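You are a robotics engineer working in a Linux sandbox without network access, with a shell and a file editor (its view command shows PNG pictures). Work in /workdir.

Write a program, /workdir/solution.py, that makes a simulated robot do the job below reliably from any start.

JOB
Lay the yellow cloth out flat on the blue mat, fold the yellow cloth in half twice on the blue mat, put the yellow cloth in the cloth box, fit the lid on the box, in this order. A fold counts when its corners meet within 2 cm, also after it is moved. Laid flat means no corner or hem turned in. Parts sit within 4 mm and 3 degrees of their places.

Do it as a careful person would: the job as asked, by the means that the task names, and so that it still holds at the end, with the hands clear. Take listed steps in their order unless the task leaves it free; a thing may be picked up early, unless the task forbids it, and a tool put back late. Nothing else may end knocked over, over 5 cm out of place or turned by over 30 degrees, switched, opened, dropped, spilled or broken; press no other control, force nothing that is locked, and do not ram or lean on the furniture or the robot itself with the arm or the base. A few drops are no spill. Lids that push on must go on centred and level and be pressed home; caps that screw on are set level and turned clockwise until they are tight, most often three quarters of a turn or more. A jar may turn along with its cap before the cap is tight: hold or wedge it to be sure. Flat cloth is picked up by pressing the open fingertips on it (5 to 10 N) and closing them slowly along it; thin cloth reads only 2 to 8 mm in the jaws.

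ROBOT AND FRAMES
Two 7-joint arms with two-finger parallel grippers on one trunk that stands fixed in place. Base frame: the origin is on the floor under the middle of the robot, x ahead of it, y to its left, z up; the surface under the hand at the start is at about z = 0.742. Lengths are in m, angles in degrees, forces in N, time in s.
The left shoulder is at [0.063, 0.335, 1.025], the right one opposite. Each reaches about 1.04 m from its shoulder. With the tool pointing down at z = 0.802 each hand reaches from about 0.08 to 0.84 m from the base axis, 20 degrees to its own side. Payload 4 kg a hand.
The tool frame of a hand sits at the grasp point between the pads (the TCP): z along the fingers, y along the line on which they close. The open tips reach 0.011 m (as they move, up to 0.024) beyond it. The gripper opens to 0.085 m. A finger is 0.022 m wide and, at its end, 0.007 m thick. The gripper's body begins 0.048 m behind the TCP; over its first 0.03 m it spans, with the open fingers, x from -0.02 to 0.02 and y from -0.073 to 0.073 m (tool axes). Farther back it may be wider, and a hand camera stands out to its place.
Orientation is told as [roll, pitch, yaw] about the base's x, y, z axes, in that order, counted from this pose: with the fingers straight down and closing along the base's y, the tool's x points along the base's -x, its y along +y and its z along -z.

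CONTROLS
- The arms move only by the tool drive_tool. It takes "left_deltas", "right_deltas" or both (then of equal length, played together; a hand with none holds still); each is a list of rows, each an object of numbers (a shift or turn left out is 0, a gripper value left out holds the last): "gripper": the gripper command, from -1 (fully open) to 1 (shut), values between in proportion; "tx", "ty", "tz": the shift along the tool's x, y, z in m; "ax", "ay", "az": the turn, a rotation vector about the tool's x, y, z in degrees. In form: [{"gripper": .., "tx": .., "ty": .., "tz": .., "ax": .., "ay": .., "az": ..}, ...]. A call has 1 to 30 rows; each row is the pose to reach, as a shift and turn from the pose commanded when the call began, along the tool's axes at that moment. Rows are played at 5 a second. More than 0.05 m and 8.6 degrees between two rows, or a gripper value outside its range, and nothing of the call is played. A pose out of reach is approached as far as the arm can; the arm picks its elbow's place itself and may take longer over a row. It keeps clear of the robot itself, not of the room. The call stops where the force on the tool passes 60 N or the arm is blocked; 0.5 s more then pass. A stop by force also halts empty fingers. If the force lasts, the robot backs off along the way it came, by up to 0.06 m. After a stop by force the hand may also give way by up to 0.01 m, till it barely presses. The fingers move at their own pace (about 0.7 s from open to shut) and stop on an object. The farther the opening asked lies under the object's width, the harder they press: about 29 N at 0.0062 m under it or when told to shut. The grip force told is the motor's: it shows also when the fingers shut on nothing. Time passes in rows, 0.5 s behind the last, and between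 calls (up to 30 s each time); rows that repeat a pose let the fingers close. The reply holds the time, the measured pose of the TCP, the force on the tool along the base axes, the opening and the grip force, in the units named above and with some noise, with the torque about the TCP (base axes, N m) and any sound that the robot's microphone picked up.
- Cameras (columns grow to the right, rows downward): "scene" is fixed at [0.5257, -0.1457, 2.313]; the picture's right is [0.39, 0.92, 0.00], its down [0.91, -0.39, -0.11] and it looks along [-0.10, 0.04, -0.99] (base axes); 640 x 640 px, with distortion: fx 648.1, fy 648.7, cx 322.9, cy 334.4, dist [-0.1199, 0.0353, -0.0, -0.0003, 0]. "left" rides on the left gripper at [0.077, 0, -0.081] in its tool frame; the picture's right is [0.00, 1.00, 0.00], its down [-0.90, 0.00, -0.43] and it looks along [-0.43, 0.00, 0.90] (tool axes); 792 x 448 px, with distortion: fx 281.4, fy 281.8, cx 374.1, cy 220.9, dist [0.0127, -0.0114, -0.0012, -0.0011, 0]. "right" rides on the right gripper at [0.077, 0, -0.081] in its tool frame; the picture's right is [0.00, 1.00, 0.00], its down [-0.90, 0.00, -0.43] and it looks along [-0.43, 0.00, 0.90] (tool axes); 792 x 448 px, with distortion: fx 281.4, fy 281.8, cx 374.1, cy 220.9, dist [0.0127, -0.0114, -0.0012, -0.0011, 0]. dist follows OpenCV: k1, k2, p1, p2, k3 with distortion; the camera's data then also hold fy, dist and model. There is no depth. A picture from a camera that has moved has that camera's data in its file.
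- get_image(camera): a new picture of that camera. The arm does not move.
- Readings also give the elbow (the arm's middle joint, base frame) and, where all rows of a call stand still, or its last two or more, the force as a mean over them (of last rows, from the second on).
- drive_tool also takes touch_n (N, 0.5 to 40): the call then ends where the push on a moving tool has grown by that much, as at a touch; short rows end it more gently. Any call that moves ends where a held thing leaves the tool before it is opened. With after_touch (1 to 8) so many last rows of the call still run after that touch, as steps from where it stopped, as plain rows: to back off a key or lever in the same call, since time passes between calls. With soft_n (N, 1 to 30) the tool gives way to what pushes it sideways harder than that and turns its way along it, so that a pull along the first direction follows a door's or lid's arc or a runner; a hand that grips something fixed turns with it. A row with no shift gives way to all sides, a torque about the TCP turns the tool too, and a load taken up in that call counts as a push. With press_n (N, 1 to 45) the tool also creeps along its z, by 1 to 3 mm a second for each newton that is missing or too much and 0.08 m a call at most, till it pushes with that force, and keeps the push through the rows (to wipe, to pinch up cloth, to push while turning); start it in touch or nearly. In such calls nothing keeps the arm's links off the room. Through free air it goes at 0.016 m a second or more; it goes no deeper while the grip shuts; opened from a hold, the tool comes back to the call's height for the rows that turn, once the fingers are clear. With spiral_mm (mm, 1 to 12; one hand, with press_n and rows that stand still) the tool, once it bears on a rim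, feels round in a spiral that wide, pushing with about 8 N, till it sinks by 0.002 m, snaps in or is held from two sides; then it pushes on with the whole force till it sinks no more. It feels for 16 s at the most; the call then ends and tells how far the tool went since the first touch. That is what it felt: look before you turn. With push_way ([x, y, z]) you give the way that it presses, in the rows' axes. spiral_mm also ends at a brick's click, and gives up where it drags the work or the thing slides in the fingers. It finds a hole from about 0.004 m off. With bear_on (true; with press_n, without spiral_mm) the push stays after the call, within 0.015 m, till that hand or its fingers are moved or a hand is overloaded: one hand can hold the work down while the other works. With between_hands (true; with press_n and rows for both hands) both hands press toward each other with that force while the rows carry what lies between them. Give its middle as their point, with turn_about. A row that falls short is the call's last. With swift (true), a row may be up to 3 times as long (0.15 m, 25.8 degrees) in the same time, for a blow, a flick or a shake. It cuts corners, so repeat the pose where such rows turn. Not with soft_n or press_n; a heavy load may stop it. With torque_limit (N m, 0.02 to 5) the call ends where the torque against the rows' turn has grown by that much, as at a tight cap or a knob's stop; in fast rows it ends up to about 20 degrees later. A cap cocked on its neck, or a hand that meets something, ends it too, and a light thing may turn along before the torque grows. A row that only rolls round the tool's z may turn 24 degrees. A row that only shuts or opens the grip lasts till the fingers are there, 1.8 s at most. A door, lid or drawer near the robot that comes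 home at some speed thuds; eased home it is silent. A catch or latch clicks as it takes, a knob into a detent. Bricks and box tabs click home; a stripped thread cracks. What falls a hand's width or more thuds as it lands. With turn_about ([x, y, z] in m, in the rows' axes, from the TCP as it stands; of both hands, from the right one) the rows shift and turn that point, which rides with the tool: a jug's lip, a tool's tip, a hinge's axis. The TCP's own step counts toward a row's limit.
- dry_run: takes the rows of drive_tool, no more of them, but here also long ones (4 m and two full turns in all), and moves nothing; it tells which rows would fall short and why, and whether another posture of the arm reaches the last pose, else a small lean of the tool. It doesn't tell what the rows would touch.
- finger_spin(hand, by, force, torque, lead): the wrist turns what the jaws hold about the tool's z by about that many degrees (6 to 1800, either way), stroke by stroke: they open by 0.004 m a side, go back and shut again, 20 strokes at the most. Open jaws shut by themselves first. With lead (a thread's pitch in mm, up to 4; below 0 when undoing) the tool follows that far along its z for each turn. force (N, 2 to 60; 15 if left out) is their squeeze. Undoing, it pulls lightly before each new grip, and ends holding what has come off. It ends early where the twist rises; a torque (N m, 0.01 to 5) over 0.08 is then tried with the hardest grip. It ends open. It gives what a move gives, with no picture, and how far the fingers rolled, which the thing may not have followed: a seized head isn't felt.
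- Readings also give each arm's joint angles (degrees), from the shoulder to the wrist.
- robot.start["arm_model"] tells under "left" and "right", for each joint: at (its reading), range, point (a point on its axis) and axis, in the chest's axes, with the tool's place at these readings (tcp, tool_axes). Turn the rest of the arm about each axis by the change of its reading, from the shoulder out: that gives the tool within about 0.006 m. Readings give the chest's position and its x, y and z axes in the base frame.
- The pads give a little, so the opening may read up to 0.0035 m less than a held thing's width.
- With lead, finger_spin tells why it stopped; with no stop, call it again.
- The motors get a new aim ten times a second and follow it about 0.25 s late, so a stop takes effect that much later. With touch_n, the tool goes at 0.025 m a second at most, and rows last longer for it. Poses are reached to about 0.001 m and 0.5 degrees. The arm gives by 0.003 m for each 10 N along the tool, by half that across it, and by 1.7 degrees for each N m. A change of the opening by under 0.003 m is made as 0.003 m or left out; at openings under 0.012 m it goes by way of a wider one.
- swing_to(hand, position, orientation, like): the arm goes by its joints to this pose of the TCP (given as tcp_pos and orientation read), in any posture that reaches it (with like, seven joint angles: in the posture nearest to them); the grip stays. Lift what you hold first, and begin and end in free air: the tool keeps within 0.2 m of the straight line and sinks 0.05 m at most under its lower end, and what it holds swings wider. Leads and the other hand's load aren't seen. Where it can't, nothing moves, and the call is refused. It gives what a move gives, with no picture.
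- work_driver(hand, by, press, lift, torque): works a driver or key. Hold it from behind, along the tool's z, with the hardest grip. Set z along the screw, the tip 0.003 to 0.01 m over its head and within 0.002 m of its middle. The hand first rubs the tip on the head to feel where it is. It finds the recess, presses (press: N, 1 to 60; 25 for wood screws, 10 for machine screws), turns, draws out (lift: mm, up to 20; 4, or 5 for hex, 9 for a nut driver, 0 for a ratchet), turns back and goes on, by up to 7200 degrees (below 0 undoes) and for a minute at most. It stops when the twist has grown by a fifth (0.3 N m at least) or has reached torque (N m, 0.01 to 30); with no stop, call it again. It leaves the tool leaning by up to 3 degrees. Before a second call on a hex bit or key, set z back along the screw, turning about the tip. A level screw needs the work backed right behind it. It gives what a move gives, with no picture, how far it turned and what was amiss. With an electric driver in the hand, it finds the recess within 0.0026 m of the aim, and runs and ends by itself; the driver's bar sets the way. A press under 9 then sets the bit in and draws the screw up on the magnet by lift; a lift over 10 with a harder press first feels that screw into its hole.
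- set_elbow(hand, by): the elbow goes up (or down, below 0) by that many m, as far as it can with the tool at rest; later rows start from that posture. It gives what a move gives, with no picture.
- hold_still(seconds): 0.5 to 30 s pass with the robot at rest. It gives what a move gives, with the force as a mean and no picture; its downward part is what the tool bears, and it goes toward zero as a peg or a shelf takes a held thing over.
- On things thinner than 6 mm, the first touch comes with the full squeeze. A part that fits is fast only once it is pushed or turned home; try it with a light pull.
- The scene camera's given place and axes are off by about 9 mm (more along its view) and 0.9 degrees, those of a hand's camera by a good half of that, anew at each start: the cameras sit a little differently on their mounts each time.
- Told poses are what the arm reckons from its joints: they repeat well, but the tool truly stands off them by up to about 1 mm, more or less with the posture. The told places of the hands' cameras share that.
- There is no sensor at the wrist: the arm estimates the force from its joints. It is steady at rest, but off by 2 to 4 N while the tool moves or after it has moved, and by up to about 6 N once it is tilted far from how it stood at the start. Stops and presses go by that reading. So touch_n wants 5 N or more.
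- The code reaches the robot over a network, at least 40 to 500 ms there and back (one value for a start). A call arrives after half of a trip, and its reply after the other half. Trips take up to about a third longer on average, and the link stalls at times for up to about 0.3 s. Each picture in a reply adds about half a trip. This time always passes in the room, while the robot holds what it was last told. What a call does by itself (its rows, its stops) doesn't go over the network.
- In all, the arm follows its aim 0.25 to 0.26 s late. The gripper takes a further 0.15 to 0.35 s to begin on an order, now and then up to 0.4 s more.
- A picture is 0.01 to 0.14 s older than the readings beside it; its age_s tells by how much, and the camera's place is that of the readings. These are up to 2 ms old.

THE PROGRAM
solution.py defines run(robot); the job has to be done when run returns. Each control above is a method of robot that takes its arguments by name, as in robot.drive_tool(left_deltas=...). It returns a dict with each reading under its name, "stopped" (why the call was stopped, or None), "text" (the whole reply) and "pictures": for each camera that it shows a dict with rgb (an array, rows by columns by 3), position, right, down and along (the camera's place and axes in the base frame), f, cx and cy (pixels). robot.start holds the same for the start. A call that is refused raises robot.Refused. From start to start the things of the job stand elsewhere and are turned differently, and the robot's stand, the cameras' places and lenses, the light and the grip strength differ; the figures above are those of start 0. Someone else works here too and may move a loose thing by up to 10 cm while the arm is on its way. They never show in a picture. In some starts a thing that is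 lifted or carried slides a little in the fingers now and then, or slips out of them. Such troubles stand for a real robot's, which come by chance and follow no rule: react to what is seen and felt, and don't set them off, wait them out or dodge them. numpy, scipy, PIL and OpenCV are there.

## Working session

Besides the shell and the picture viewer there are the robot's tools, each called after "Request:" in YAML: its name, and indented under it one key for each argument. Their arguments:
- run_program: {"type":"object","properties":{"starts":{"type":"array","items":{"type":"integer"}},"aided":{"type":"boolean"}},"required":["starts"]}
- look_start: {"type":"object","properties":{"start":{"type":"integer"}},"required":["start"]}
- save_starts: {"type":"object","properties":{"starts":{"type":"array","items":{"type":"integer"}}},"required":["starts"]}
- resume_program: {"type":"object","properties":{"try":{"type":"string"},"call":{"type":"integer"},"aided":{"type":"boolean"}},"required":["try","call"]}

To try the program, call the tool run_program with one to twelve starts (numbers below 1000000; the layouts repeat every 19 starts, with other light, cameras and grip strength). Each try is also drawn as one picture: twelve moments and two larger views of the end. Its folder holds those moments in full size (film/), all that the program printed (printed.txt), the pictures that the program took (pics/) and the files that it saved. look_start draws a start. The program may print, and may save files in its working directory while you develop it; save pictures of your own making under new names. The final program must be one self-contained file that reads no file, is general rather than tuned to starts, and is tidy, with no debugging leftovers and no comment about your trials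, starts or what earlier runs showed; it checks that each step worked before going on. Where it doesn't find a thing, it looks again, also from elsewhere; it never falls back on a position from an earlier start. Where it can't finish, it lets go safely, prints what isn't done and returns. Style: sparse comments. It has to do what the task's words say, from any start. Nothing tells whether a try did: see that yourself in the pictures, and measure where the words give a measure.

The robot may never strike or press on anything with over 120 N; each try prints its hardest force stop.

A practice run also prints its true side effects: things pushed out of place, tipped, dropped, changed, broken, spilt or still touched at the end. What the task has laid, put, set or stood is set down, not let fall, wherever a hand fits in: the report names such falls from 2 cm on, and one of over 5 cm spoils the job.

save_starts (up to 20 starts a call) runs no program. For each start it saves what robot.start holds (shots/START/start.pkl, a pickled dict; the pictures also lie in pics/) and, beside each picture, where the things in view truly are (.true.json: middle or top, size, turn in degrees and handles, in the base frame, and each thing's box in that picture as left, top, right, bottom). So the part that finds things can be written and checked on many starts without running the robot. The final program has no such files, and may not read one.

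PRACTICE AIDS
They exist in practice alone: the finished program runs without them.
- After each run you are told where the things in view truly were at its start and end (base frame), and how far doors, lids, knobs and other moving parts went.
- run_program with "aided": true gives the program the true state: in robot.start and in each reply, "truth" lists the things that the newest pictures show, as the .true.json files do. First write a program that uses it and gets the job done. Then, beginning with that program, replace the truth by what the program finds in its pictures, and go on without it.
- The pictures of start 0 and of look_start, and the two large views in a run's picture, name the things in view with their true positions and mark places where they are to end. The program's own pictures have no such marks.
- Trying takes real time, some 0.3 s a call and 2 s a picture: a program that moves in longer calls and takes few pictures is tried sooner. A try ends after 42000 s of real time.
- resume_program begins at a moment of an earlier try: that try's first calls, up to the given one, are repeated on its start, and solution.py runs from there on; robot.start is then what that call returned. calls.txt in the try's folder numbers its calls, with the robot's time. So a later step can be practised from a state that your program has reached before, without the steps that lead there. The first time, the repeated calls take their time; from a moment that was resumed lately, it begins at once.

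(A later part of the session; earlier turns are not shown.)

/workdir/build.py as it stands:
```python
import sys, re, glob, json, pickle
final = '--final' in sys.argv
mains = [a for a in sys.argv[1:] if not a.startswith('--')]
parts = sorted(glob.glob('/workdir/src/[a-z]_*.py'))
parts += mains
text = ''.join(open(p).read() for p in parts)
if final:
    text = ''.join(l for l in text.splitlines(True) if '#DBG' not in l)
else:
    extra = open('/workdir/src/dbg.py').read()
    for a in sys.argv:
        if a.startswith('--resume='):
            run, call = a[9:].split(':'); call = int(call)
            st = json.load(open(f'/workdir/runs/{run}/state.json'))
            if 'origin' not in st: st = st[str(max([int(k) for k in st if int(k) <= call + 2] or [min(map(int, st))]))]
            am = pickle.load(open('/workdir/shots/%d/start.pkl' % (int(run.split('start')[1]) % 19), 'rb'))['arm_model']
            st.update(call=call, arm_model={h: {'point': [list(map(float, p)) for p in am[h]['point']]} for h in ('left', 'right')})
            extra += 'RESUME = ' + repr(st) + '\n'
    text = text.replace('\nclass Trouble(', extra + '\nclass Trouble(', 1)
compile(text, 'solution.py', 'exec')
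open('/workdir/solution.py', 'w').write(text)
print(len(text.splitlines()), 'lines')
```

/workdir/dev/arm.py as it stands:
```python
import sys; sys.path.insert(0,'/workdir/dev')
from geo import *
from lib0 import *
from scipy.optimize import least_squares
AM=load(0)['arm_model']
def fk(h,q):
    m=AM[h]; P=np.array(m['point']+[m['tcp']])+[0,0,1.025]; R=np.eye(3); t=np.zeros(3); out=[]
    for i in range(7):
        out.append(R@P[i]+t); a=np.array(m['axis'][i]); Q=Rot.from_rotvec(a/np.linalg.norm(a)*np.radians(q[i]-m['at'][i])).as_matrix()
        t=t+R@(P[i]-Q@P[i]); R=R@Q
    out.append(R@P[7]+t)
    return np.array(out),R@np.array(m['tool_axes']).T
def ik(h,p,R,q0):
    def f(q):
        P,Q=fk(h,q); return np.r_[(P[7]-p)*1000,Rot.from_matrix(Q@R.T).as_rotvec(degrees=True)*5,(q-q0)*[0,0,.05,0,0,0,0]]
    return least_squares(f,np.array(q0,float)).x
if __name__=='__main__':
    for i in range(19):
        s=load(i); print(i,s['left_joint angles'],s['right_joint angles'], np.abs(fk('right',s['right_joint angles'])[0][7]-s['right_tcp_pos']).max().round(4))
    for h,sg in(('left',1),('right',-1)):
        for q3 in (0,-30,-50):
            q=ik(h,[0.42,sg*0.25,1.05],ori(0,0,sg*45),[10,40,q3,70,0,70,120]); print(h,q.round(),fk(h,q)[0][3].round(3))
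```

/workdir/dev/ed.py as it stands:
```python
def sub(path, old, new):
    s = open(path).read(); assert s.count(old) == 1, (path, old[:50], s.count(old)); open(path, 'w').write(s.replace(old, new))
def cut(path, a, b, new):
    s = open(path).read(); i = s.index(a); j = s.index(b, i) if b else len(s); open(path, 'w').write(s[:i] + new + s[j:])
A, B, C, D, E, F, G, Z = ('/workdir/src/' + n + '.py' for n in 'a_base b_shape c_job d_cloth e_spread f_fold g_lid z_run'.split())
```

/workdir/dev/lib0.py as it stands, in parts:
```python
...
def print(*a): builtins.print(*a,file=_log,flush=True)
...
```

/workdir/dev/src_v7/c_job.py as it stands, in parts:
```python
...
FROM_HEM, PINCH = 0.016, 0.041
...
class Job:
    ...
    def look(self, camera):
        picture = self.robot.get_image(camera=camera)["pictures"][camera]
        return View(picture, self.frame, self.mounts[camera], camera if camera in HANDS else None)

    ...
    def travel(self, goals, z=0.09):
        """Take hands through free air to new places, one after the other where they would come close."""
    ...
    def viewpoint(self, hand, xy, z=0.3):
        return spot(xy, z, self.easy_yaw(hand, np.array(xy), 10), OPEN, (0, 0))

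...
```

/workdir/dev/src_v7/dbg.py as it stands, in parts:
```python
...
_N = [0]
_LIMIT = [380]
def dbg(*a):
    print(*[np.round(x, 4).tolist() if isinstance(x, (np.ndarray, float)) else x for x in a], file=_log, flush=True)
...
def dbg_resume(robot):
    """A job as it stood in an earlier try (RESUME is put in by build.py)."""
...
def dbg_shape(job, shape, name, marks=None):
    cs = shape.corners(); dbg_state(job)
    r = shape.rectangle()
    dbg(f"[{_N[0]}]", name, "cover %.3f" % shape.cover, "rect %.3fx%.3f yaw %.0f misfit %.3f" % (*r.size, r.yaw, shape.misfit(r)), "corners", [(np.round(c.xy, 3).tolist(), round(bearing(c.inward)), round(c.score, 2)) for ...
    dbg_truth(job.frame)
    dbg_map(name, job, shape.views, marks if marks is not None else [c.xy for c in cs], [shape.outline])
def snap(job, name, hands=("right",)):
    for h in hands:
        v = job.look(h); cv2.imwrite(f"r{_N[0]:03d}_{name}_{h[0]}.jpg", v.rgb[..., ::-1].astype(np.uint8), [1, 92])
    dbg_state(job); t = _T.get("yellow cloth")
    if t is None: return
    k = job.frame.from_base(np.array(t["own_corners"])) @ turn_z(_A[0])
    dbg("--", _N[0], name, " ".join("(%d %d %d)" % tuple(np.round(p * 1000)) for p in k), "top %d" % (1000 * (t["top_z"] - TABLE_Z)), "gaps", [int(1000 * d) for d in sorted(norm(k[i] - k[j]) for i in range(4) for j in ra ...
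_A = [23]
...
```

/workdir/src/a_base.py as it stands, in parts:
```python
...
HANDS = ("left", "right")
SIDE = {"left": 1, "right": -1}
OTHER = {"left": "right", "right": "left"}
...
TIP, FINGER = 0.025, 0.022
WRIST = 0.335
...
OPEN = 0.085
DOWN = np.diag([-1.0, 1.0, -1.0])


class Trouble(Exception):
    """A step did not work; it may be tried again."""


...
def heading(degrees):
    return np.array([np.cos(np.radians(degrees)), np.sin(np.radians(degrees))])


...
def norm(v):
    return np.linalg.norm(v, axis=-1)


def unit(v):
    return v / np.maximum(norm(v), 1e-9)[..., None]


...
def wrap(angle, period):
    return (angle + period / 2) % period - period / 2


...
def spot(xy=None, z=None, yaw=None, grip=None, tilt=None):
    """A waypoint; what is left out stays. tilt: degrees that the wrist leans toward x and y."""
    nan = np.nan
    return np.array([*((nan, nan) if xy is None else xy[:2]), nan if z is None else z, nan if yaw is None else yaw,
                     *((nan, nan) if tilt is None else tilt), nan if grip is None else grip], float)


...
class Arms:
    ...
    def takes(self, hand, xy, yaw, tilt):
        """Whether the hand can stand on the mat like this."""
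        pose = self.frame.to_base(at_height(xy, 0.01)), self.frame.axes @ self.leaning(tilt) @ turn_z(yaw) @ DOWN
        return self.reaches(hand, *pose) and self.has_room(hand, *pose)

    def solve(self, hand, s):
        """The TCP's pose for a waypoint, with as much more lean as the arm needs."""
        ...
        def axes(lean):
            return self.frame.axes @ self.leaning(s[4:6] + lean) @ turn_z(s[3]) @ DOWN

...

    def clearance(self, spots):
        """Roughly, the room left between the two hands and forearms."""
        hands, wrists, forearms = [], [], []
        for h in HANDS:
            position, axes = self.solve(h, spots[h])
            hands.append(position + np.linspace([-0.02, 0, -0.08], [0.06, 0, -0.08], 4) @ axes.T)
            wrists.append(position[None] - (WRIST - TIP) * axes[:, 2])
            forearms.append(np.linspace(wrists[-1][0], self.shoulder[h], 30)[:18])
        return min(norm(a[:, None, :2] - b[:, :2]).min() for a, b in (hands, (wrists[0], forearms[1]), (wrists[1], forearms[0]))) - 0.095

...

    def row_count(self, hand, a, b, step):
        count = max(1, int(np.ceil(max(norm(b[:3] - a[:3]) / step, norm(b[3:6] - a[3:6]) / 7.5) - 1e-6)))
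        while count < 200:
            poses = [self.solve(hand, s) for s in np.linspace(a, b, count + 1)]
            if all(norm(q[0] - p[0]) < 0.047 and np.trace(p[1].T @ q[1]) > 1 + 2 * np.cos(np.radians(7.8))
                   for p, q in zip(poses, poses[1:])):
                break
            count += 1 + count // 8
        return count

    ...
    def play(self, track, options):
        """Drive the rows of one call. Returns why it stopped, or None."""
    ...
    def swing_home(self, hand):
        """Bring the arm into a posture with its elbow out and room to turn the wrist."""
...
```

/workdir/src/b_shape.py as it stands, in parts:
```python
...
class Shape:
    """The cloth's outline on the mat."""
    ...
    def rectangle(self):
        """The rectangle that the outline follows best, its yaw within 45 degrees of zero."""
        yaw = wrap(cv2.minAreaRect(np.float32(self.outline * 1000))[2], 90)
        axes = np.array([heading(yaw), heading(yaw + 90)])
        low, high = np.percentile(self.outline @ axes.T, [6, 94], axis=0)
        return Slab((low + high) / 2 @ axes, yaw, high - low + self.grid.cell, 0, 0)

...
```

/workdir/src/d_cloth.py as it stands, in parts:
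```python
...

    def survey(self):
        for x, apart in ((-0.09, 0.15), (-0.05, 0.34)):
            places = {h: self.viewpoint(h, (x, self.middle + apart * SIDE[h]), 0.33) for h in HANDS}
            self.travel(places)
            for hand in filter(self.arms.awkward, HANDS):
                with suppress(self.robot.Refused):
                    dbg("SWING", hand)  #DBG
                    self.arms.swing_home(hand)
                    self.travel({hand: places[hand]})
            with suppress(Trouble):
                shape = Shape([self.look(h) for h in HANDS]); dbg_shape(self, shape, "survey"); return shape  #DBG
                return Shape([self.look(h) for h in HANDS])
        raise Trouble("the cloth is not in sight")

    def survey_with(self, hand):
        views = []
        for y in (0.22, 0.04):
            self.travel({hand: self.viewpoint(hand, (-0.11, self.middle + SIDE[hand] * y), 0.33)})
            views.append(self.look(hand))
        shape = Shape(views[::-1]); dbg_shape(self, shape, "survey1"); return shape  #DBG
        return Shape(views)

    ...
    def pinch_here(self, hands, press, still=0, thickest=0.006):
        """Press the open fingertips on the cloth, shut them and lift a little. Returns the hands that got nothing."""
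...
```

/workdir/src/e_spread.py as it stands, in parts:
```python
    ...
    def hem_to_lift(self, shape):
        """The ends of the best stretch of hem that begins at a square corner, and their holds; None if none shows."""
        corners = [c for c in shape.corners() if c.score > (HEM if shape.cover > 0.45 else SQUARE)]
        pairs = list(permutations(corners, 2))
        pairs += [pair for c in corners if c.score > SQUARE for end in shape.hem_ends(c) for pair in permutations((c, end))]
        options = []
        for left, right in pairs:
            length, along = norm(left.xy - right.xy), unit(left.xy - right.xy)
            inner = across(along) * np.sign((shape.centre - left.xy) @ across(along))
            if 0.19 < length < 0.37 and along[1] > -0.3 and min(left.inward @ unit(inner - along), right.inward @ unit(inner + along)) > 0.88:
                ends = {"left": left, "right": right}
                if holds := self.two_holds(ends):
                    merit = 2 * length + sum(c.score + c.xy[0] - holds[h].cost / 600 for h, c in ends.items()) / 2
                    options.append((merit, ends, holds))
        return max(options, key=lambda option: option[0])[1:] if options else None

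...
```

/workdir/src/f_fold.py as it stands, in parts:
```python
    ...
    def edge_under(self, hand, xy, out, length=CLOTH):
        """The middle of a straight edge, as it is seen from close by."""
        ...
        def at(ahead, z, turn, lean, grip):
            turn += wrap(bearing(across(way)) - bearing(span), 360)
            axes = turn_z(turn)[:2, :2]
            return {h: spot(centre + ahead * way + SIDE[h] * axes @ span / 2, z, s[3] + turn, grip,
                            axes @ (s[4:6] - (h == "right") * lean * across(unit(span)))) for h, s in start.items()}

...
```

```bash
cd /workdir && for i in 14 15 16 17 18 19; do echo "#### x$i"; tail -n +3 dev/x$i.py | cut -c1-200; done; grep -n "def fold_again" -A32 dev/f_fold_off16.py | cut -c1-180
```

```text
#### x14
    job = dbg_resume(robot); arms = job.arms; _LIMIT[0] = _N[0] + 150; _A[0] = 0
    try:
        job.look("right")
        K = lambda: job.frame.from_base(np.array(_T["yellow cloth"]["own_corners"]))
        c = K()[1, :2]
        inward = heading(135)
        job.travel({"right": spot(c, 0.06, -225, 0.085, (0, 0))})
        def side(name):
            job.move(right=[spot(z=0.04), spot(c + 0.025 * inward, 0.02, -225, 0.085, -32 * inward)])
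            snap(job, name)
            job.move(right=spot(c, 0.04, None, None, (0, 0)))
        side("a")
        # pinch across the diagonal at the tent
        job.move(right=spot(c + 0.008 * inward, 0.02, -225, 0.03))
        job.touch(["right"]); job.slide_fingers(["right"], 0.004, 0.001)
        job.move(0.01, right=[spot(), spot(z=0.025), spot()]); snap(job, "b0")
        job.move(0.01, right=[spot(grip=0.04), spot(), spot()])
        side("b")
        c = K()[1, :2]
        # pinch further in and shake
        job.move(right=spot(c + 0.045 * inward, 0.02, -135, 0.041))
        job.pinch_here(["right"], 0.0025)
        job.move(0.02, right=spot(c + 0.07 * inward, 0.09)); snap(job, "c0")
        job.move(0.046, right=[spot(c + (0.07 + 0.02 * k) * inward, 0.09) for k in (1, -1, 1, -1, 0)]); snap(job, "c1")
        job.move(0.01, right=[spot(c + 0.02 * inward, 0.06), spot(c + 0.045 * inward, 0.012)])
        job.release(0.06)
        side("c")
    except Exception:
        dbg(_tb.format_exc()); print(_tb.format_exc()[-60:])
#### x15
    job = dbg_resume(robot); arms = job.arms; _LIMIT[0] = _N[0] + 150; _A[0] = 0
    try:
        job.look("right")
        K = lambda: job.frame.from_base(np.array(_T["yellow cloth"]["own_corners"]))
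        c = K()[1, :2]
        inward = heading(137)
        job.travel({"right": spot(c, 0.06, -133, 0.085, (0, 0))})
        def top(name):
            job.move(right=[spot(z=0.045), spot(grip=0.085)])
            snap(job, name)
            sq = Shape([job.look("right")]).square_corner(Corner(K()[1, :2], inward, 1))
            d = None if sq is None else float((K()[1, :2] - sq.xy) @ inward)
            dbg("EAR", name, d)
            return d
        top("a")
        for n, (off, width) in enumerate(((0.003, 0.022), (0.003, 0.032), (0.014, 0.04))):
            c = K()[1, :2]
            job.move(right=spot(c + off * inward, 0.02, -133, width))
            job.touch(["right"]); job.slide_fingers(["right"], 0, 0.002)
            job.move(0.01, right=[spot(), spot(z=0.012), spot()]); snap(job, f"p{n}")
            with suppress(Slipped):
                job.move(0.01, right=[spot(grip=0.04), spot(), spot()])
            top(f"q{n}")
            job.move(right=spot(c + 0.03 * inward, 0.02, None, 0))
            job.touch(["right"]); job.slide_fingers(["right"], 0.075, 0.0005, inward)
            d = top(f"s{n}")
            if d is not None and d < 0.008: break
    except Exception:
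        dbg(_tb.format_exc()); print(_tb.format_exc()[-60:])
#### x16
    job = dbg_resume(robot); arms = job.arms; _LIMIT[0] = _N[0] + 150; _A[0] = 0
    try:
        job.draw_in(job.far_corners(job.survey()))
        job.pinch(*job.edge_to_lift(job.survey()))
        self = job
        self.move_pair([{h: self.rise(h, 0.1) for h in HANDS}, self.pair(-0.05, 0.37, 0.25)])
        self.move_pair([self.pair(-0.05, 0.37, 0.42)], 0.004, touch_n=5)
        gap = self.gap() - 0.005
        arms.wait(1); snap(job, "h0", HANDS)
        arms.wait(6); snap(job, "h1")
        def shake(rows):
            d = {}
            for h in HANDS:
                ax = arms.aim[h][1]
                d[h + "_deltas"] = [dict(zip(("tx", "ty", "tz"), map(float, ax.T @ job.frame.axes @ [x, 0, z]))) for x, z in rows]
            arms.reply = job.robot.drive_tool(**d, swift=True); dbg("shake", arms.reply["stopped"], arms.reply["clock"], arms.width("left"), arms.width("right"))
        shake([(0.04, 0), (-0.04, 0)] * 3 + [(0, 0)] * 8); snap(job, "h2")
        shake([(0.07, 0), (-0.07, 0)] * 3 + [(0, 0)] * 8); snap(job, "h3")
        shake([(0.07, 0), (0.07, 0), (-0.07, 0), (-0.07, 0)] * 2 + [(0, 0)] * 8); snap(job, "h4")
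        path = ((0.14, 0.36), (0.14, 0.35), (-0.15, 0.08), (-0.19, 0.025))
        self.move_pair([self.pair(x, z, gap) for x, z in path], 0.025)
        snap(job, "l", HANDS)
        job.unhand(HANDS); job.survey()
    except Exception:
        dbg(_tb.format_exc()); print(_tb.format_exc()[-60:])
#### x17
    job = dbg_resume(robot); arms = job.arms; _LIMIT[0] = _N[0] + 150
    try:
        slab = job.survey().rectangle(); _A[0] = slab.yaw
        job.fold_again(slab)
        shape = job.survey()
        if shape.folded(2):
            job.stow(shape.folded(2)); dbg(job.cloth_in_box())
    except Exception:
        dbg(_tb.format_exc()); print(_tb.format_exc()[-60:])
#### x18
    job = dbg_resume(robot); arms = job.arms; _LIMIT[0] = _N[0] + 150
    try:
        slab = job.survey().rectangle(); _A[0] = slab.yaw
        out = heading(slab.yaw); hem = slab.centre - out * slab.size[0] / 2
        job.travel({"right": spot(hem - 0.01 * out, 0.08, slab.yaw, PINCH, (0, 0))})
        hem = job.edge_under("right", hem, -out)
        for name, d in (("mat", -0.016), ("one", -0.007), ("two", 0.024)):
            job.move(0.02, right=[spot(z=0.02), spot(hem + d * out)])
            res = []
            for z in (-0.001, -0.002, -0.003, -0.005, -0.008):
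                job.move(0.004, right=spot(z=z + (0.002 if name != "mat" else 0)))
                res.append("%.1f/%.1f" % (arms.tip("right")[2] * 1000, arms.force("right")[2]))
            dbg("GRIP", name, res)
    except Exception:
        dbg(_tb.format_exc()); print(_tb.format_exc()[-60:])
#### x19
    t = _T["yellow cloth"]; k = job.frame.from_base(np.array(t["own_corners"])) @ turn_z(_A[0])
    dbg("--", _N[0], name, " ".join("(%d %d %d)" % tuple(np.round(p * 1000)) for p in k), "gap", int(1000 * max(norm(k[i] - k[j]) for i in range(4) for j in range(i))))

def run(robot):
    job = self = dbg_resume(robot); arms = job.arms; _LIMIT[0] = _N[0] + 150
    try:
        _A[0] = 32; out = heading(32); way = SIGN * across(out)
        start = dict(arms.at)
        def at(ahead, z, lean=0, grip=None):
            return {h: spot(s[:2] + (ahead + 0.05) * way + SIDE[h] * 0.001 * out, z, s[3], grip,
                            s[4:6] + lean * way * LEAN[h]) for h, s in start.items()}
        self.move_pair([{h: spot(z=0.185) for h in HANDS}, at(PATH[0][0], 0.185)], 0.02)
        snap(self, "hang")
        for p in PATH:
            self.move_pair([at(*p)], 0.015); tr(job, str(p))
        self.held = {}
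        ends = [at(p[0] + 0.012, p[1], p[2], 0.03), at(p[0] + 0.027, 0.012, 0, 0.06), at(p[0] + 0.05, 0.012), at(p[0] + 0.05, 0.07)]
        self.move(0.01, **{h: [end[h] for end in ends] for h in HANDS}); tr(job, "free")
        job.survey()
    except Exception:
        dbg(_tb.format_exc()); print(_tb.format_exc()[-60:])
94:    def fold_again(self, slab):
95-        """Fold across the first crease. At the open edge only the strip of the lower layer is pinched; the upper layer rides on it."""
96-        out = heading(slab.yaw)
97-        hem, crease = (slab.centre + side * out * slab.size[0] / 2 for side in (-1, 1))
98-        self.travel({"right": spot(hem + 0.02 * out, 0.06, slab.yaw, PINCH, (0, 0)),
99-                     "left": spot(crease - FROM_HEM * out, 0.08, slab.yaw + 180, PINCH, 4 * out)}, 0.06)
100-        hem, strip = self.strip_under("right", self.edge_under("right", hem, -out), out)
101-        crease = self.edge_under("left", crease, out)
102-        self.move(0.025, left=spot(crease - FROM_HEM * out, 0.025), right=spot(hem + (np.clip(strip, 0.005, 0.01) - 0.0125) * out, 0.016, tilt=2 * out))
103-        self.pinch_ridge()
104-        self.fold((hem + crease) / 2 - 0.01 * across(out), -across(out), lean=45)
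105-
106-    def stow(self, slab):
107-        """Stand the second crease up between the fingers and draw the cloth over the rim, so that its layers never hang apart."""
108-        body = heading(slab.yaw + 90)
109-        edge = slab.centre - body * slab.size[1] / 2
110-        self.park("left")
111-        self.measure_box()
112-        self.travel({"right": spot(edge + 0.03 * body, 0.09, slab.yaw - 180, 0.04, (0, 0))})
113-        seen = Shape([self.look("right")]).hem_near(edge)
114-        if norm(seen.xy - edge) > 0.008:
115-            raise Trouble("the cloth is no longer where it was seen")
116-        self.move(0.03, right=spot(seen.xy + 0.01 * body, 0.05, tilt=-3 * body))
117-        if self.pinch_here(["right"], 0.003, body, thickest=0.02):
118-            raise Trouble("the cloth could not be pinched")
119-        snap(self, "gather")  #DBG
120-        box, body = self.box, heading(self.box.yaw + 90)
121-        for path in (((0.19, 0.035),), ((0.15, 0.085), (0.06, 0.085), (-0.02, 0.06), (-0.065, 0.02))):
122-            self.move(0.015, right=[spot(z=0.035)] + [spot(box.centre + way * body, z, box.yaw - 180, None, (0, 0)) for way, z in path])
123-            self.check_holds()
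124-            tr(self, "drawn")  #DBG
125-        self.release(0.03, body)
126-        self.move(0.015, right=[spot(box.centre - 0.045 * body, grip=0), spot(z=0.018), spot(box.centre - 0.09 * body)])
```

```bash
cd /workdir && ls runs/064_start18/film | tail -5; python3 -c "
import cv2,glob,numpy as np
fs=sorted(glob.glob('runs/064_start18/film/*'))
ims=[cv2.imread(f) for f in fs[-2:]]
print([i.shape for i in ims])
cv2.imwrite('/tmp/a.png',np.hstack([cv2.resize(i,(int(i.shape[1]*620/i.shape[0]),620)) for i in ims]))"; cat dev/clear.py
```

```text
07_110s.png
08_129s.png
09_144s.png
10_179s.png
11_199s.png
[(400, 640, 3), (400, 640, 3)]
import sys; sys.path.insert(0,'/workdir/dev')
from arm import *
from builtins import print
def pts(P): return [np.linspace(P[a],P[b],30) for a,b in ((1,3),(3,5),(5,7))]
def clear(ql,qr):
    A,B=pts(fk('left',ql)[0]),pts(fk('right',qr)[0])
    return np.array([[np.linalg.norm(a[:,None]-b,axis=-1).min() for b in B[1:]] for a in A[1:]]).round(3).ravel()
if __name__=='__main__':
  for ql,qr in (([46,53,-19,70,21,60,106],[17,46,-5,82,1,56,-15]),([38,34,-24,78,17,71,111],[26,38,-5,64,0,81,-25])):
    print(fk('left',ql)[0][[3,5,7]].round(3).tolist(), fk('right',qr)[0][[3,5,7]].round(3).tolist(), clear(ql,qr))
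  print(AM['left']['range'])
```

View /tmp/a.png

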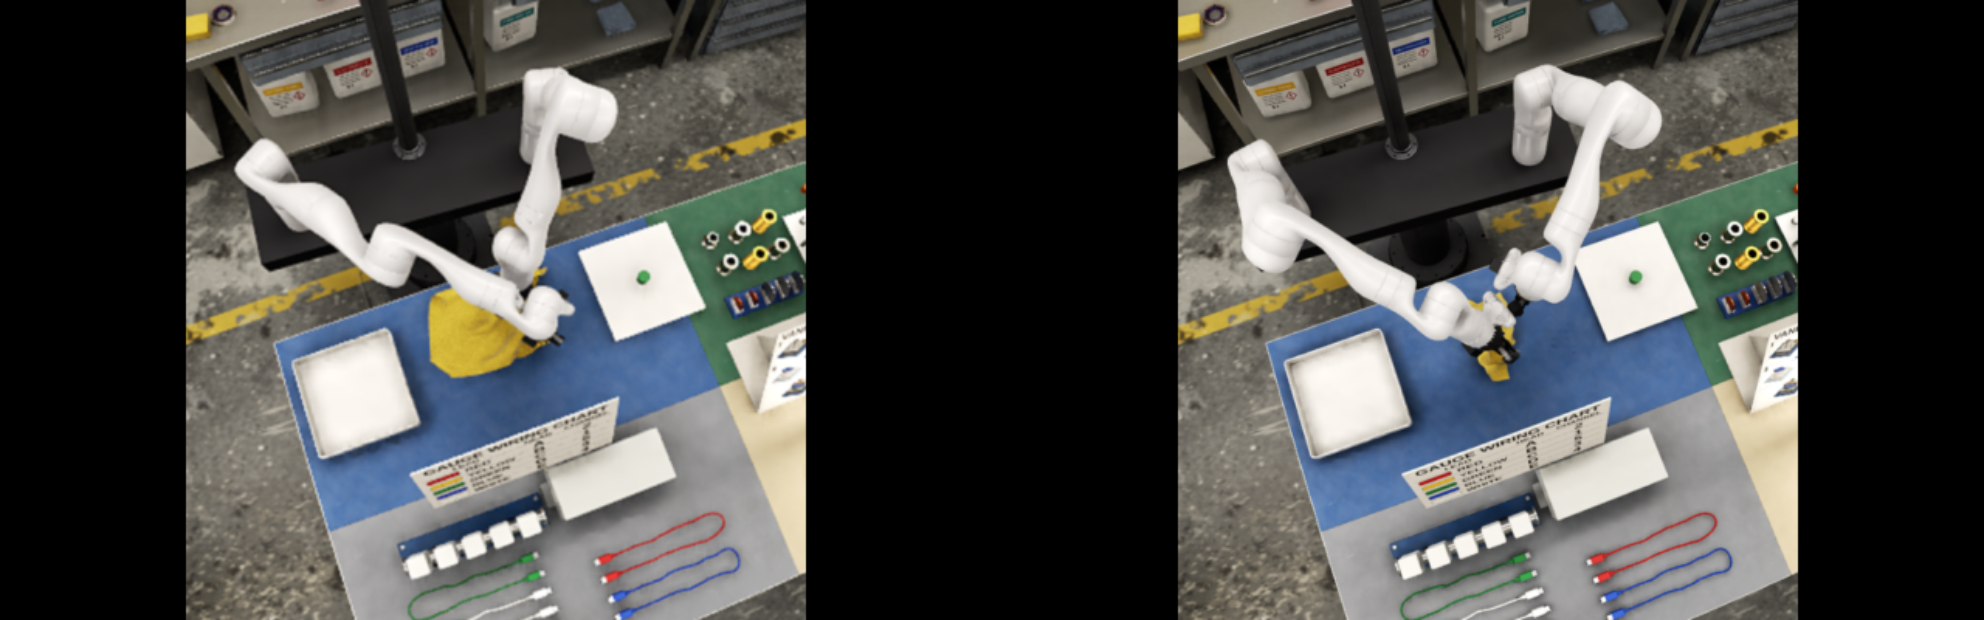

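```bash
cd /workdir && sed -n 1,25p dev/arm.py && cat > dev/balls.py <<'E'
# balls.py RUN..: logged poses at which the hands were close
import sys,re,glob; sys.path.insert(0,'/workdir/dev')
import numpy as np
from arm import fk
B=np.array([(0,0,z,0.046) for z in (-0.1,-0.15,-0.2,-0.25,-0.3)]+[(0,y,-0.06,0.026) for y in (-0.05,0,0.05)]+[(0.082,y,-0.095,0.024) for y in (-0.045,0,0.045)])
N=['b']*5+['k-','k','k+','c-','c','c+']+['f']*8
def balls(h,q):
    P,R=fk(h,q)[:2]; return np.vstack([P[7]+B[:,:3]@R.T,np.linspace(P[3],P[5],8)]),np.r_[B[:,3],[0.046]*8]
for d in sorted(sum((glob.glob(f'/workdir/runs/{r}_*') for r in sys.argv[1:]),[])):
    q={}; out={}
    for l in open(d+'/log.txt'):
        m=re.match(r'    #(\d+) t=\S+ (\w) .* F (\[.*?\]) w (\S+) .* q (\[.*?\])',l)
        if not m: continue
        q[m[2]]=eval(m[5])
        if len(q)==2:
            (a,ra),(b,rb)=balls('left',q['l']),balls('right',q['r']); D=np.linalg.norm(a[:,None]-b,axis=-1)-ra[:,None]-rb; i,j=np.unravel_index(D.argmin(),D.shape)
            out[m[1]]=(D.min(),N[i]+'/'+N[j],np.linalg.norm(eval(m[3])[:2]))
    o=[f'{k}:{v[0]*1000:.0f}{v[1]}F{v[2]:.0f}' for k,v in out.items() if v[0]<0.022]
    if o: print(d[14:],' '.join(o[:14]))
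E
python3 dev/balls.py 054 059 064
```

```text
import sys; sys.path.insert(0,'/workdir/dev')
from geo import *
from lib0 import *
from scipy.optimize import least_squares
AM=load(0)['arm_model']
def fk(h,q):
    m=AM[h]; P=np.array(m['point']+[m['tcp']])+[0,0,1.025]; R=np.eye(3); t=np.zeros(3); out=[]
    for i in range(7):
        out.append(R@P[i]+t); a=np.array(m['axis'][i]); Q=Rot.from_rotvec(a/np.linalg.norm(a)*np.radians(q[i]-m['at'][i])).as_matrix()
        t=t+R@(P[i]-Q@P[i]); R=R@Q
    out.append(R@P[7]+t)
    return np.array(out),R@np.array(m['tool_axes']).T
def ik(h,p,R,q0):
    def f(q):
        P,Q=fk(h,q); return np.r_[(P[7]-p)*1000,Rot.from_matrix(Q@R.T).as_rotvec(degrees=True)*5,(q-q0)*[0,0,.05,0,0,0,0]]
    return least_squares(f,np.array(q0,float)).x
if __name__=='__main__':
    for i in range(19):
        s=load(i); print(i,s['left_joint angles'],s['right_joint angles'], np.abs(fk('right',s['right_joint angles'])[0][7]-s['right_tcp_pos']).max().round(4))
    for h,sg in(('left',1),('right',-1)):
        for q3 in (0,-30,-50):
            q=ik(h,[0.42,sg*0.25,1.05],ori(0,0,sg*45),[10,40,q3,70,0,70,120]); print(h,q.round(),fk(h,q)[0][3].round(3))
054_start0 300:16c-/c+F1 302:1c-/c+F2 303:16k-/c+F2 304:16k-/c+F2 305:15k-/c+F1 306:16k-/c+F0 307:16k-/c+F1 308:18c-/c+F0 368:-1c-/c+F1 370:-8c-/c+F1 371:3c-/c+F1 372:18c-/c+F1 373:18c-/c+F2 374:3c-/c+F2
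054_start10 78:19k-/c+F1 79:20k-/c+F1 81:19k-/c+F1 82:19k-/c+F2 283:18k-/c+F2 284:18k-/c+F1 286:12k-/c+F2
054_start12 79:20k-/c+F1 80:20k-/c+F1 82:-6k-/c+F1 157:20c-/c+F2 162:16c-/c+F0
054_start14 56:9c-/c-F1 57:17c-/c-F1 58:20c-/c-F0 59:20c-/c-F1 60:17c-/c-F1 61:14c-/c-F0 174:16k-/c+F0 175:14k-/c+F2 176:14k-/c+F0 177:14k-/c+F2 178:16k-/c+F1 232:22c-/cF1 237:16c-/cF1 289:2c-/cF1
054_start2 87:20k-/c+F1 139:4c-/c-F1 140:7c-/c-F1 141:10c-/c-F1 142:19c-/c-F1 143:2c-/c-F2 144:8c-/c-F1 158:18b/c+F1 160:19b/c+F1 161:12k-/cF3 162:13k-/cF1 163:16k-/cF1 164:13k-/cF0 165:-8k-/cF1
054_start3 175:16k-/c+F1 176:20k-/c+F1 177:21k-/c+F1 178:16k-/c+F1 179:15k-/c+F0 229:19c/c+F2 231:-0c/c+F2 232:7c/c+F2 233:17c/c+F1 234:17c/c+F2 235:2c/c+F1 236:8c/c+F1 306:21c-/c+F0
054_start6 75:5b/c+F2 77:-9k-/cF2 78:-13k-/c+F2 79:-4k-/c+F2 80:-1k-/c+F2 81:-14k-/c+F2 82:-21k-/c+F1 83:21k-/c+F4 311:18k-/c+F2 312:15k-/c+F1 313:15k-/c+F2 314:21k-/c+F1 363:19c-/c+F2
054_start7 134:21c-/c+F2 136:11c-/c+F1 137:20c-/c+F1 140:20c-/c+F1 141:9c-/c+F1
054_start8 369:20c+/c-F1 371:-11c+/c-F1 372:1c+/c-F1 373:7c+/c-F1 374:6c+/c-F1 375:1c+/c-F1 376:-10c+/c-F1
054_start9 75:-9c-/c+F2 77:-36c-/c+F1 78:-14c-/c+F0 79:-0c-/c+F2 80:3c-/c+F2 81:-8c-/c+F1 138:14c-/c+F2 268:14c+/cF1 271:9c+/cF3 272:17c+/cF2 273:14c+/cF1 274:14c+/cF3 275:18c+/cF3 276:15c+/cF3
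059_start1 73:16c-/c+F2 76:19c-/c+F1 77:12c-/c+F2 79:18c-/c+F2 80:14c-/c+F1 81:10c-/c+F2 82:-7c-/c+F1 95:12c+/c+F1 98:17c+/c+F2 99:14c-/k+F1 100:5c-/k+F2 101:10c+/c+F2 102:14c-/k+F0 103:15c+/c+F2
059_start13 165:11c-/c+F2 166:9c-/c+F1 167:19c-/c+F1 168:20c-/c+F3 169:8c-/c+F1 170:12c-/c+F2 319:19c+/c-F1
059_start14 74:15c/c+F1 77:11c/c+F1 78:16c/c+F0 79:19c/c+F1 80:16c/c+F2 81:15c/c+F2 82:15c/c+F1 83:8c/c+F1 184:20c-/c+F1
059_start15 71:19k-/c+F1 195:19c-/c+F2 196:19c-/c+F1
059_start17 71:-18c+/c+F2 74:-16c+/c+F1 75:-8c+/c+F1 76:-7c+/c+F2 77:-12c+/c+F0 78:-13c+/c+F3 79:-11c+/c+F2 80:-11c+/c+F1 81:-13c+/c+F1 82:-21c+/c+F2
059_start2 74:-1c+/c-F1 76:1c+/c-F2 77:1c+/c-F1 78:1c+/c-F1 79:1c+/c-F1 80:1c+/c-F1 84:8c-/cF1 86:8c-/cF1 87:8c-/cF1 88:4c-/cF2 89:4c-/cF2 90:4c-/cF1 94:4c-/cF2 96:4c-/cF1
059_start4 72:-2k-/c+F1 75:6k-/c+F1 76:-9k-/c+F1 77:4k-/c+F2 78:-3k-/c+F1 79:5k-/c+F1 80:6k-/c+F1 81:-9k-/c+F1 125:19c-/c+F2
059_start6 57:11k-/c+F2 58:10k-/c+F3 59:13k-/c+F2 60:13k-/c+F2 61:11k-/c+F2 72:-12k-/c+F1 75:-4k-/c+F1 76:-7k-/c+F1 77:5k-/c+F1 78:-7k-/c+F1 79:-3k-/c+F2 80:-21k-/c+F1 81:-21k-/c+F2
059_start8 80:21k-/c+F0 81:13k-/c+F1 82:15k-/c+F1 83:22k-/c+F0 84:19k-/c+F1 97:-8c/c+F1 100:-5c/c+F2 101:-13c/c+F1 102:-13c/c+F1 103:-11c/c+F1 104:-11c/c+F2 105:-6c/c+F0 108:13c/c+F1 109:-3c/c+F1
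059_start9 105:11c/c-F2 118:-14c+/c+F1 121:-10c+/c+F2 122:-12c+/c+F3 123:-12c-/k+F2 124:-17c+/c+F2 125:-17c+/c+F3 126:-12c+/c+F3 127:-1c/k+F4 159:6c/c+F2 162:22c/c+F3 163:12c/c+F1 164:3c/c+F1 165:10c/c+F2
064_start10 85:20c-/c+F1 240:14c-/cF1 263:22c-/c+F1 265:3c-/c+F2 266:0c-/c+F1 267:10c-/c+F2 268:8c-/c+F2 269:0c-/c+F1 270:7c-/c+F1
064_start11 74:19c+/c-F0 76:19c+/c-F1 77:19c+/c-F1 84:21c-/c+F0 87:3c-/c+F0 88:-4c-/c+F1 89:-0c-/c+F1 90:4c-/c+F1 91:-2c-/c+F1 92:5c-/c+F1 93:-8c+/c-F2 116:16c/c-F1 165:15c-/c+F1 168:20c-/c+F2
064_start12 82:19c+/cF1 83:17c+/c-F1 86:13c+/c-F2 87:19c+/c-F0 92:-6c/c+F1 93:20c/c+F3 222:-14c-/bF2 225:-6c-/k+F1 226:-13c-/k+F1 227:-19c-/k+F1 228:-13c-/k+F1 229:-12c-/k+F0 230:-7c-/k+F1 231:-12c-/k+F1
064_start15 136:22c-/c+F3 198:-2c/k+F2 201:-3c/k+F2 202:1c/k+F1 203:-5c/k+F2 204:-8c/k+F2 205:-4c/k+F2 206:7c/k+F1 207:5c/k+F0 220:18c-/c+F1 223:5c-/c+F0 224:10c-/c+F1 225:11c-/c+F2 226:2c/c+F1
064_start16 73:-6c/c-F1 76:12c/c-F1 77:7c/c-F0 78:14c/c-F1 79:7c/c-F1 80:0c/c-F1 81:3c/c-F1 82:-19c+/c-F3 83:19c+/c-F1 157:20c-/c+F1 165:21c-/c+F3 310:21c-/c+F1 313:20c-/c+F3 335:22f/fF2
064_start17 61:17c-/c-F1 95:16c+/c-F1 99:20c+/c-F1 103:15c+/c-F1 104:4c+/c-F0 117:16c-/c+F2 120:20c-/c+F2 121:11c-/c+F1 122:19c-/c+F1 123:17c-/c+F1 124:17c-/c+F2 125:19c-/c+F1 126:16c-/c+F1 146:6c-/c+F1
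064_start18 58:22k-/c+F2 59:18k-/c+F2 72:-15c-/bF1 75:-7c-/k-F3 76:-6c-/bF2 77:-16c-/k-F1 78:-6c-/k-F1 79:-13c-/k-F1 80:-12c-/k-F2 81:-9c-/k-F1 82:-25c-/k-F4 84:-12c-/k-F0 85:-15c-/bF1 86:-14c-/bF2
064_start3 173:18c-/c+F3 315:18c-/c+F0 318:20c-/c+F0 333:20f/fF1 334:20f/fF1 335:20f/fF1
064_start4 131:18c-/c+F1 272:12k-/cF0 275:19k-/c+F1 276:16k-/cF1 278:20k-/cF2 279:20k-/cF2 280:16k-/cF3 281:-4k-/cF1 282:4k-/c+F3 362:8c/c-F1 365:17c/c-F1 366:22c/c-F2 367:21c/c-F1 369:19c/c-F2
064_start5 75:20c+/c-F0 84:22c-/c+F1 126:20c-/c+F0 129:22c-/c+F1 133:18c-/c+F1 230:-24c-/c+F24 231:-24c-/c+F23 232:-24c-/c+F23 233:-17c-/c+F24 234:-17c-/c+F24 235:-17c-/c+F23
064_start6 174:-17k-/c+F2 177:-16k-/c+F1 178:-17k-/c+F1 179:-18k-/c+F3 180:-28k-/c+F2 181:-18k-/c+F2 182:-27k-/c+F2 183:-20k-/c+F2 255:21c-/c+F3 409:21c-/c+F1 410:18c-/c+F1 411:16c-/c+F1 419:20c+/c-F1 420:17c+/c-F1
064_start7 76:15c+/c-F2 126:21c-/c+F0 127:19c-/c+F1 308:20c-/c+F3 314:20c-/c+F1 417:16c-/c+F1 419:21c-/c+F1 420:21c-/c+F1
```

```bash
cd /workdir && sed -i 's/(0,y,-0.06,0.026) for y in (-0.05,0,0.05)/(0,y,-0.06,0.024) for y in (-0.05,0,0.05)/; s/(0.082,y,-0.095,0.024) for y in (-0.045,0,0.045)/(0.082,y,-0.095,0.023) for y in (-0.022,0,0.022)/; s/v\[0\]<0.022/v[0]<0.004/' dev/balls.py && python3 dev/balls.py 031 034 035 040 054 059 064; python3 -c "
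import cv2,numpy as np
i=cv2.imread('runs/064_start18/film.png'); print(i.shape); h,w=i.shape[:2]
cv2.imwrite('/tmp/a.png',i[int(h*0.55):])"
```

```text
034_start10 62:-0k-/cF6 180:3f/bF2 181:3f/bF1 182:3f/bF1 183:3f/bF2 184:3f/bF2 185:3f/bF2 190:3f/bF1 191:3f/bF2 192:3f/bF1 193:3f/bF1 194:3f/bF1 195:3f/bF1 200:1f/bF1
034_start16 186:-19c+/c-F3 187:-18c+/c-F5 188:-11c+/cF6 189:-20c-/c+F0 190:-23c+/c-F1 191:-13c+/c-F3 192:-16c+/c-F4 260:3c-/c+F1 262:-4c+/c-F0 263:-1c+/c-F1 264:-3c+/c-F1 265:-1c-/c+F1 266:-6c-/c+F2
034_start18 200:-30c/c+F8
034_start2 128:-15c-/c+F9 129:-7c-/c+F2 130:-19c+/c-F2 131:-23c-/c+F2 132:-17c+/c-F2 133:-17c+/c-F2 134:-16c+/c-F0 135:-18c+/c-F1 136:-19c+/c-F3
034_start4 316:-22c/c+F24 317:-21c/c+F1 318:-16c+/cF15 319:-12c/c+F1 320:-16c/c+F2 321:-13c/c+F1
034_start6 93:-8c-/c+F1 94:2c+/c-F1 95:-7c-/c+F1 96:-9c-/c+F1 97:-7c-/c+F1 98:-5c+/c-F1 99:-10c+/c-F1 267:3c-/c+F2 269:2c+/c-F3
034_start8 358:-12c-/c+F1
034_start9 216:-5c+/c-F2 217:-9c+/c-F2 218:-3c+/c-F3 219:-10c+/c-F3 220:-12c+/c-F0 221:-10c+/c-F2
054_start2 165:-5k-/cF1 222:-1c-/c+F2 343:-2c-/cF1
054_start6 77:-12k-/c+F2 78:-15k-/c+F2 79:-6k-/c+F2 80:-2k-/c+F2 81:-18k-/c+F2 82:-24k-/c+F1
054_start9 77:-7c-/c+F1 78:-0c-/c+F0
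059_start1 82:-2c/c+F1 121:2k-/c+F2
059_start2 76:2c+/cF2 77:2c+/cF1 78:2c+/cF1 79:2c+/cF1 80:2c+/cF1 98:-3c-/c-F2 99:-3c-/c-F2 100:-3c-/c-F1
059_start4 72:4k-/c+F1 76:3k-/c+F1 81:-1k-/c+F1
059_start6 80:-3k-/c+F1
059_start8 97:-1c+/c+F1 100:2c+/c+F2 101:-6c+/c+F1 102:-6c+/c+F1 103:-4c+/c+F1 104:-4c+/c+F2 105:-2c/c+F0 109:3c+/c+F1 112:4c+/c+F0 113:1c+/c+F1 165:2c-/k+F1
059_start9 118:-4c-/k+F1 121:3c-/k+F2 122:-2c-/k+F3 123:-13c-/k+F2 124:-3c-/k+F2 125:-3c-/k+F3 126:-2c-/k+F3 127:1c-/k+F4
064_start11 88:-4c/c+F1 89:2c-/c+F1 91:-3c/c+F1 93:-12c+/cF2 174:3c/c+F1 326:3c+/cF0 328:4c+/c+F1 329:-0c+/c+F1 330:2c+/cF1 332:-4c+/cF1
064_start12 92:-6c/c+F1 222:3c-/k+F2 227:2c-/k+F1 337:2c+/cF2 338:3c+/cF1
064_start15 198:1c/k+F2 201:-0c/k+F2 202:4c/k+F1 203:-2c/k+F2 204:-5c/k+F2 205:-1c/k+F2 226:2c/c+F1
064_start16 73:3c/c-F1 82:-17c+/c-F3
064_start18 72:-0c-/k-F1 77:4c-/k-F1 79:1c-/k-F1 82:-6c-/k-F4 84:0b/k-F0 85:3k-/k-F1 86:4k-/c-F2 88:3k-/k-F1 89:-9c-/bF19 90:-9c-/bF6 91:-20b/c-F2 92:-22b/c-F2 93:-14k-/c-F7 94:-8b/c-F9
064_start4 281:-6k-/c+F1 282:3k-/c+F3 371:-4c/c-F1
064_start5 230:-4k-/k+F24 231:-5k-/k+F23 232:-5k-/k+F23
064_start6 179:3k-/c+F3 180:-3k-/c+F2 182:-6k-/c+F2 183:1k-/c+F2
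(1000, 1280, 3)
```

View /tmp/a.png

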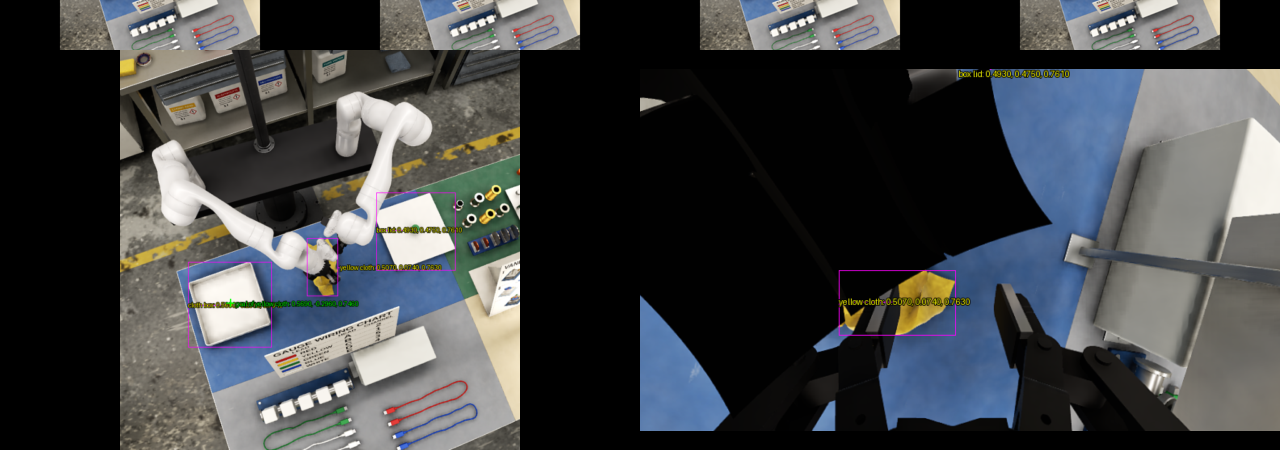

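```bash
cd /workdir && cat > /tmp/e.py <<'E'
import sys; sys.path.insert(0,'dev')
from ed import *
sub(A,'''DOWN = np.diag([-1.0, 1.0, -1.0])
''','''DOWN = np.diag([-1.0, 1.0, -1.0])

# Balls that cover wrist, knuckles and camera: x, y, z in the tool's frame, and radius.
HULL = np.array([(0, 0, z, 0.046) for z in (-0.1, -0.15, -0.2, -0.25, -0.3)] + [(0, y, -0.06, 0.024) for y in (-0.05, 0, 0.05)]
                + [(0.082, y, -0.095, 0.023) for y in (-0.022, 0, 0.022)])
''')
cut(A,"    def clearance(self, spots):","    def row_count",'''    def hand_gap(self, spots):
        left, right = (position + HULL[:, :3] @ axes.T for position, axes in (self.solve(h, spots[h]) for h in HANDS))
        return (norm(left[:, None] - right) - HULL[:, 3, None] - HULL[:, 3]).min()

    def clearance(self, spots):
        """Roughly, the room left between the two hands and forearms."""
        wrists = {h: position - (WRIST - TIP) * axes[:, 2] for h in HANDS for position, axes in [self.solve(h, spots[h])]}
        passing = min(norm((np.linspace(wrists[h], self.shoulder[h], 30)[:18] - wrists[OTHER[h]])[:, :2]).min() for h in HANDS)
        return min(self.hand_gap(spots) - 0.008, passing - 0.095)

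    def keep_apart(self, row, room):
        """The row, its hands leaning away from each other as far as this much room takes."""
        both = {**self.at, **row}
        way = unit(both["left"][:2] - both["right"][:2])
        for lean in range(0, 32, 2):
            leaning = {h: s + spot((0, 0), 0, 0, 0, SIDE[h] * lean * way) for h, s in row.items()}
            if self.hand_gap({**both, **leaning}) > room:
                if lean: dbg("LEAN", lean)  #DBG
                return leaning
        raise Trouble("the hands would meet")

    def rows_through(self, waypoints, step):
        rows = [self.at]
        for waypoint in waypoints:
            last = rows[-1]
            end = {h: np.where(np.isnan(s), last[h], s) for h, s in waypoint.items()}
            count = max(self.row_count(h, last[h], end[h], step) for h in end)
            rows += [{h: (1 - u) * last[h] + u * end[h] for h in end} for u in np.linspace(0, 1, count + 1)[1:]]
        return rows[1:]

    def move(self, paths, step=0.045, **options):
        """Lead hands through their waypoints together. Returns whether a touch ended the move."""
        paths = {h: [p] if isinstance(p, np.ndarray) else list(p) for h, p in paths.items()}
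        waypoints = [{h: p[min(k, len(p) - 1)] for h, p in paths.items()} for k in range(max(map(len, paths.values())))]
        room = min(0.006, self.hand_gap(self.at) - 0.001)
        rows = self.rows_through([self.keep_apart(row, room) for row in self.rows_through(waypoints, step)], step)
        while rows:
            stopped, played = self.play({h: [row[h] for row in rows[:30]] for h in paths}, options), 30
            if stopped and "touch_n" in options and "as was asked" in stopped:
                return True
            if stopped and "left the tool" in stopped and any(h + " hand" in stopped and self.at[h][6] > 0.04 for h in paths):
                played = int(re.search(r"row (\\d+)", stopped)[1]) - 1
            elif stopped:
                raise (Slipped if "left the tool" in stopped else Trouble)(stopped)
            rows = rows[played:]
        return False

''')
cut(D,"    def survey(self):","    def survey_with",'''    def survey(self):
        for x, apart in ((-0.09, 0.15), (-0.09, 0.18), (-0.05, 0.34)):
            places = {h: self.viewpoint(h, (x, self.middle + apart * SIDE[h]), 0.33) for h in HANDS}
            with suppress(Trouble):
                self.travel(places)
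                for hand in filter(self.arms.awkward, HANDS):
                    with suppress(self.robot.Refused):
                        dbg("SWING", hand)  #DBG
                        self.arms.swing_home(hand)
                        self.travel({hand: places[hand]})
                shape = Shape([self.look(h) for h in HANDS]); dbg_shape(self, shape, "survey"); return shape  #DBG
                return Shape([self.look(h) for h in HANDS])
        raise Trouble("the cloth is not in sight")

''')
sub(E,"0.19 < length < 0.37","0.21 < length < 0.37")
E
python3 /tmp/e.py && python3 dev/mock.py && cat > dev/x30.py <<'E'

def run(robot):
    job = self = dbg_resume(robot); arms = job.arms; _LIMIT[0] = _N[0] + 90
    try:
        for h in HANDS: arms.at[h][3] = wrap(arms.at[h][3], 360)
        slab = self.survey().rectangle(); _A[0] = slab.yaw
        out = heading(slab.yaw); hem, crease = (slab.centre + s * out * slab.size[0] / 2 for s in (-1, 1))
        self.travel({"right": spot(hem + 0.02 * out, 0.05, slab.yaw, OPEN, -14 * out), "left": spot(crease - FROM_HEM * out, 0.08, slab.yaw + 180, PINCH, 4 * out)}, 0.05)
        hem, crease = self.edge_under("right", hem, -out), self.edge_under("left", crease, out)
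        self.move(0.025, left=spot(crease - FROM_HEM * out, 0.025), right=spot(hem + 0.0 * out, 0.02, tilt=-25 * out))
        self.pinch_here(["left"], 0.0022); snap(self, "p")
        def up(z): return spot(hem + np.sqrt(0.162 ** 2 - z ** 2) * out, z, tilt=12 * out)
        for z in (0.05, 0.08, 0.11, 0.05):
            self.move(0.01, left=up(z)); snap(self, "z%d" % (z * 100))
        self.move(0.02, right=[spot(hem, 0.04, None, 0.06, -4 * out), spot(hem + 0.045 * out)]); snap(self, "over")
        self.pinch_here(["right"], 0.0022, thickest=0.02); snap(self, "q")
        self.move(0.01, left=spot(crease - FROM_HEM * out, 0.1), right=spot(z=0.1)); snap(self, "mid")
        self.move(0.01, left=spot(z=0.185), right=spot(z=0.185)); snap(self, "up")
    except Exception:
        dbg(_tb.format_exc()); print(_tb.format_exc()[-60:])
E
python3 build.py dev/x30.py --resume=064_start10:123; cat dev/snaps.py
```

```text
spread trouble the cloth does not lie flat 223
spread2 ok 31
fetch ok 9
f1 ok 14
f2 trouble the lower layer does not show 37
stow ok 17
w ok 7
1588 lines
# snaps.py RUN [x0 x1 y0 y1 scale]: crops of all raw snaps
import sys,glob,cv2,numpy as np,os
x0,x1,y0,y1,k=map(float,sys.argv[2:7]) if len(sys.argv)>2 else (270,490,130,330,2)
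T=[]
for f in sorted(glob.glob(f'/workdir/runs/{sys.argv[1]}/r*'+os.environ.get('PAT','')+'*.jpg')):
    t=cv2.resize(cv2.imread(f)[int(y0):int(y1),int(x0):int(x1)],None,fx=k,fy=k,interpolation=cv2.INTER_CUBIC if k>1 else cv2.INTER_AREA); cv2.putText(t,f.split('/')[-2].split('start')[1]+':'+os.path.basename(f)[1:-4],(2,11),0,0.4,(255,255,255),1); T.append(t)
n=min(len(T),1900//T[0].shape[1]); T+=[T[0]*0]*(-len(T)%n)
cv2.imwrite('/tmp/a.png',np.vstack([np.hstack(T[i:i+n]) for i in range(0,len(T),n)]))
```

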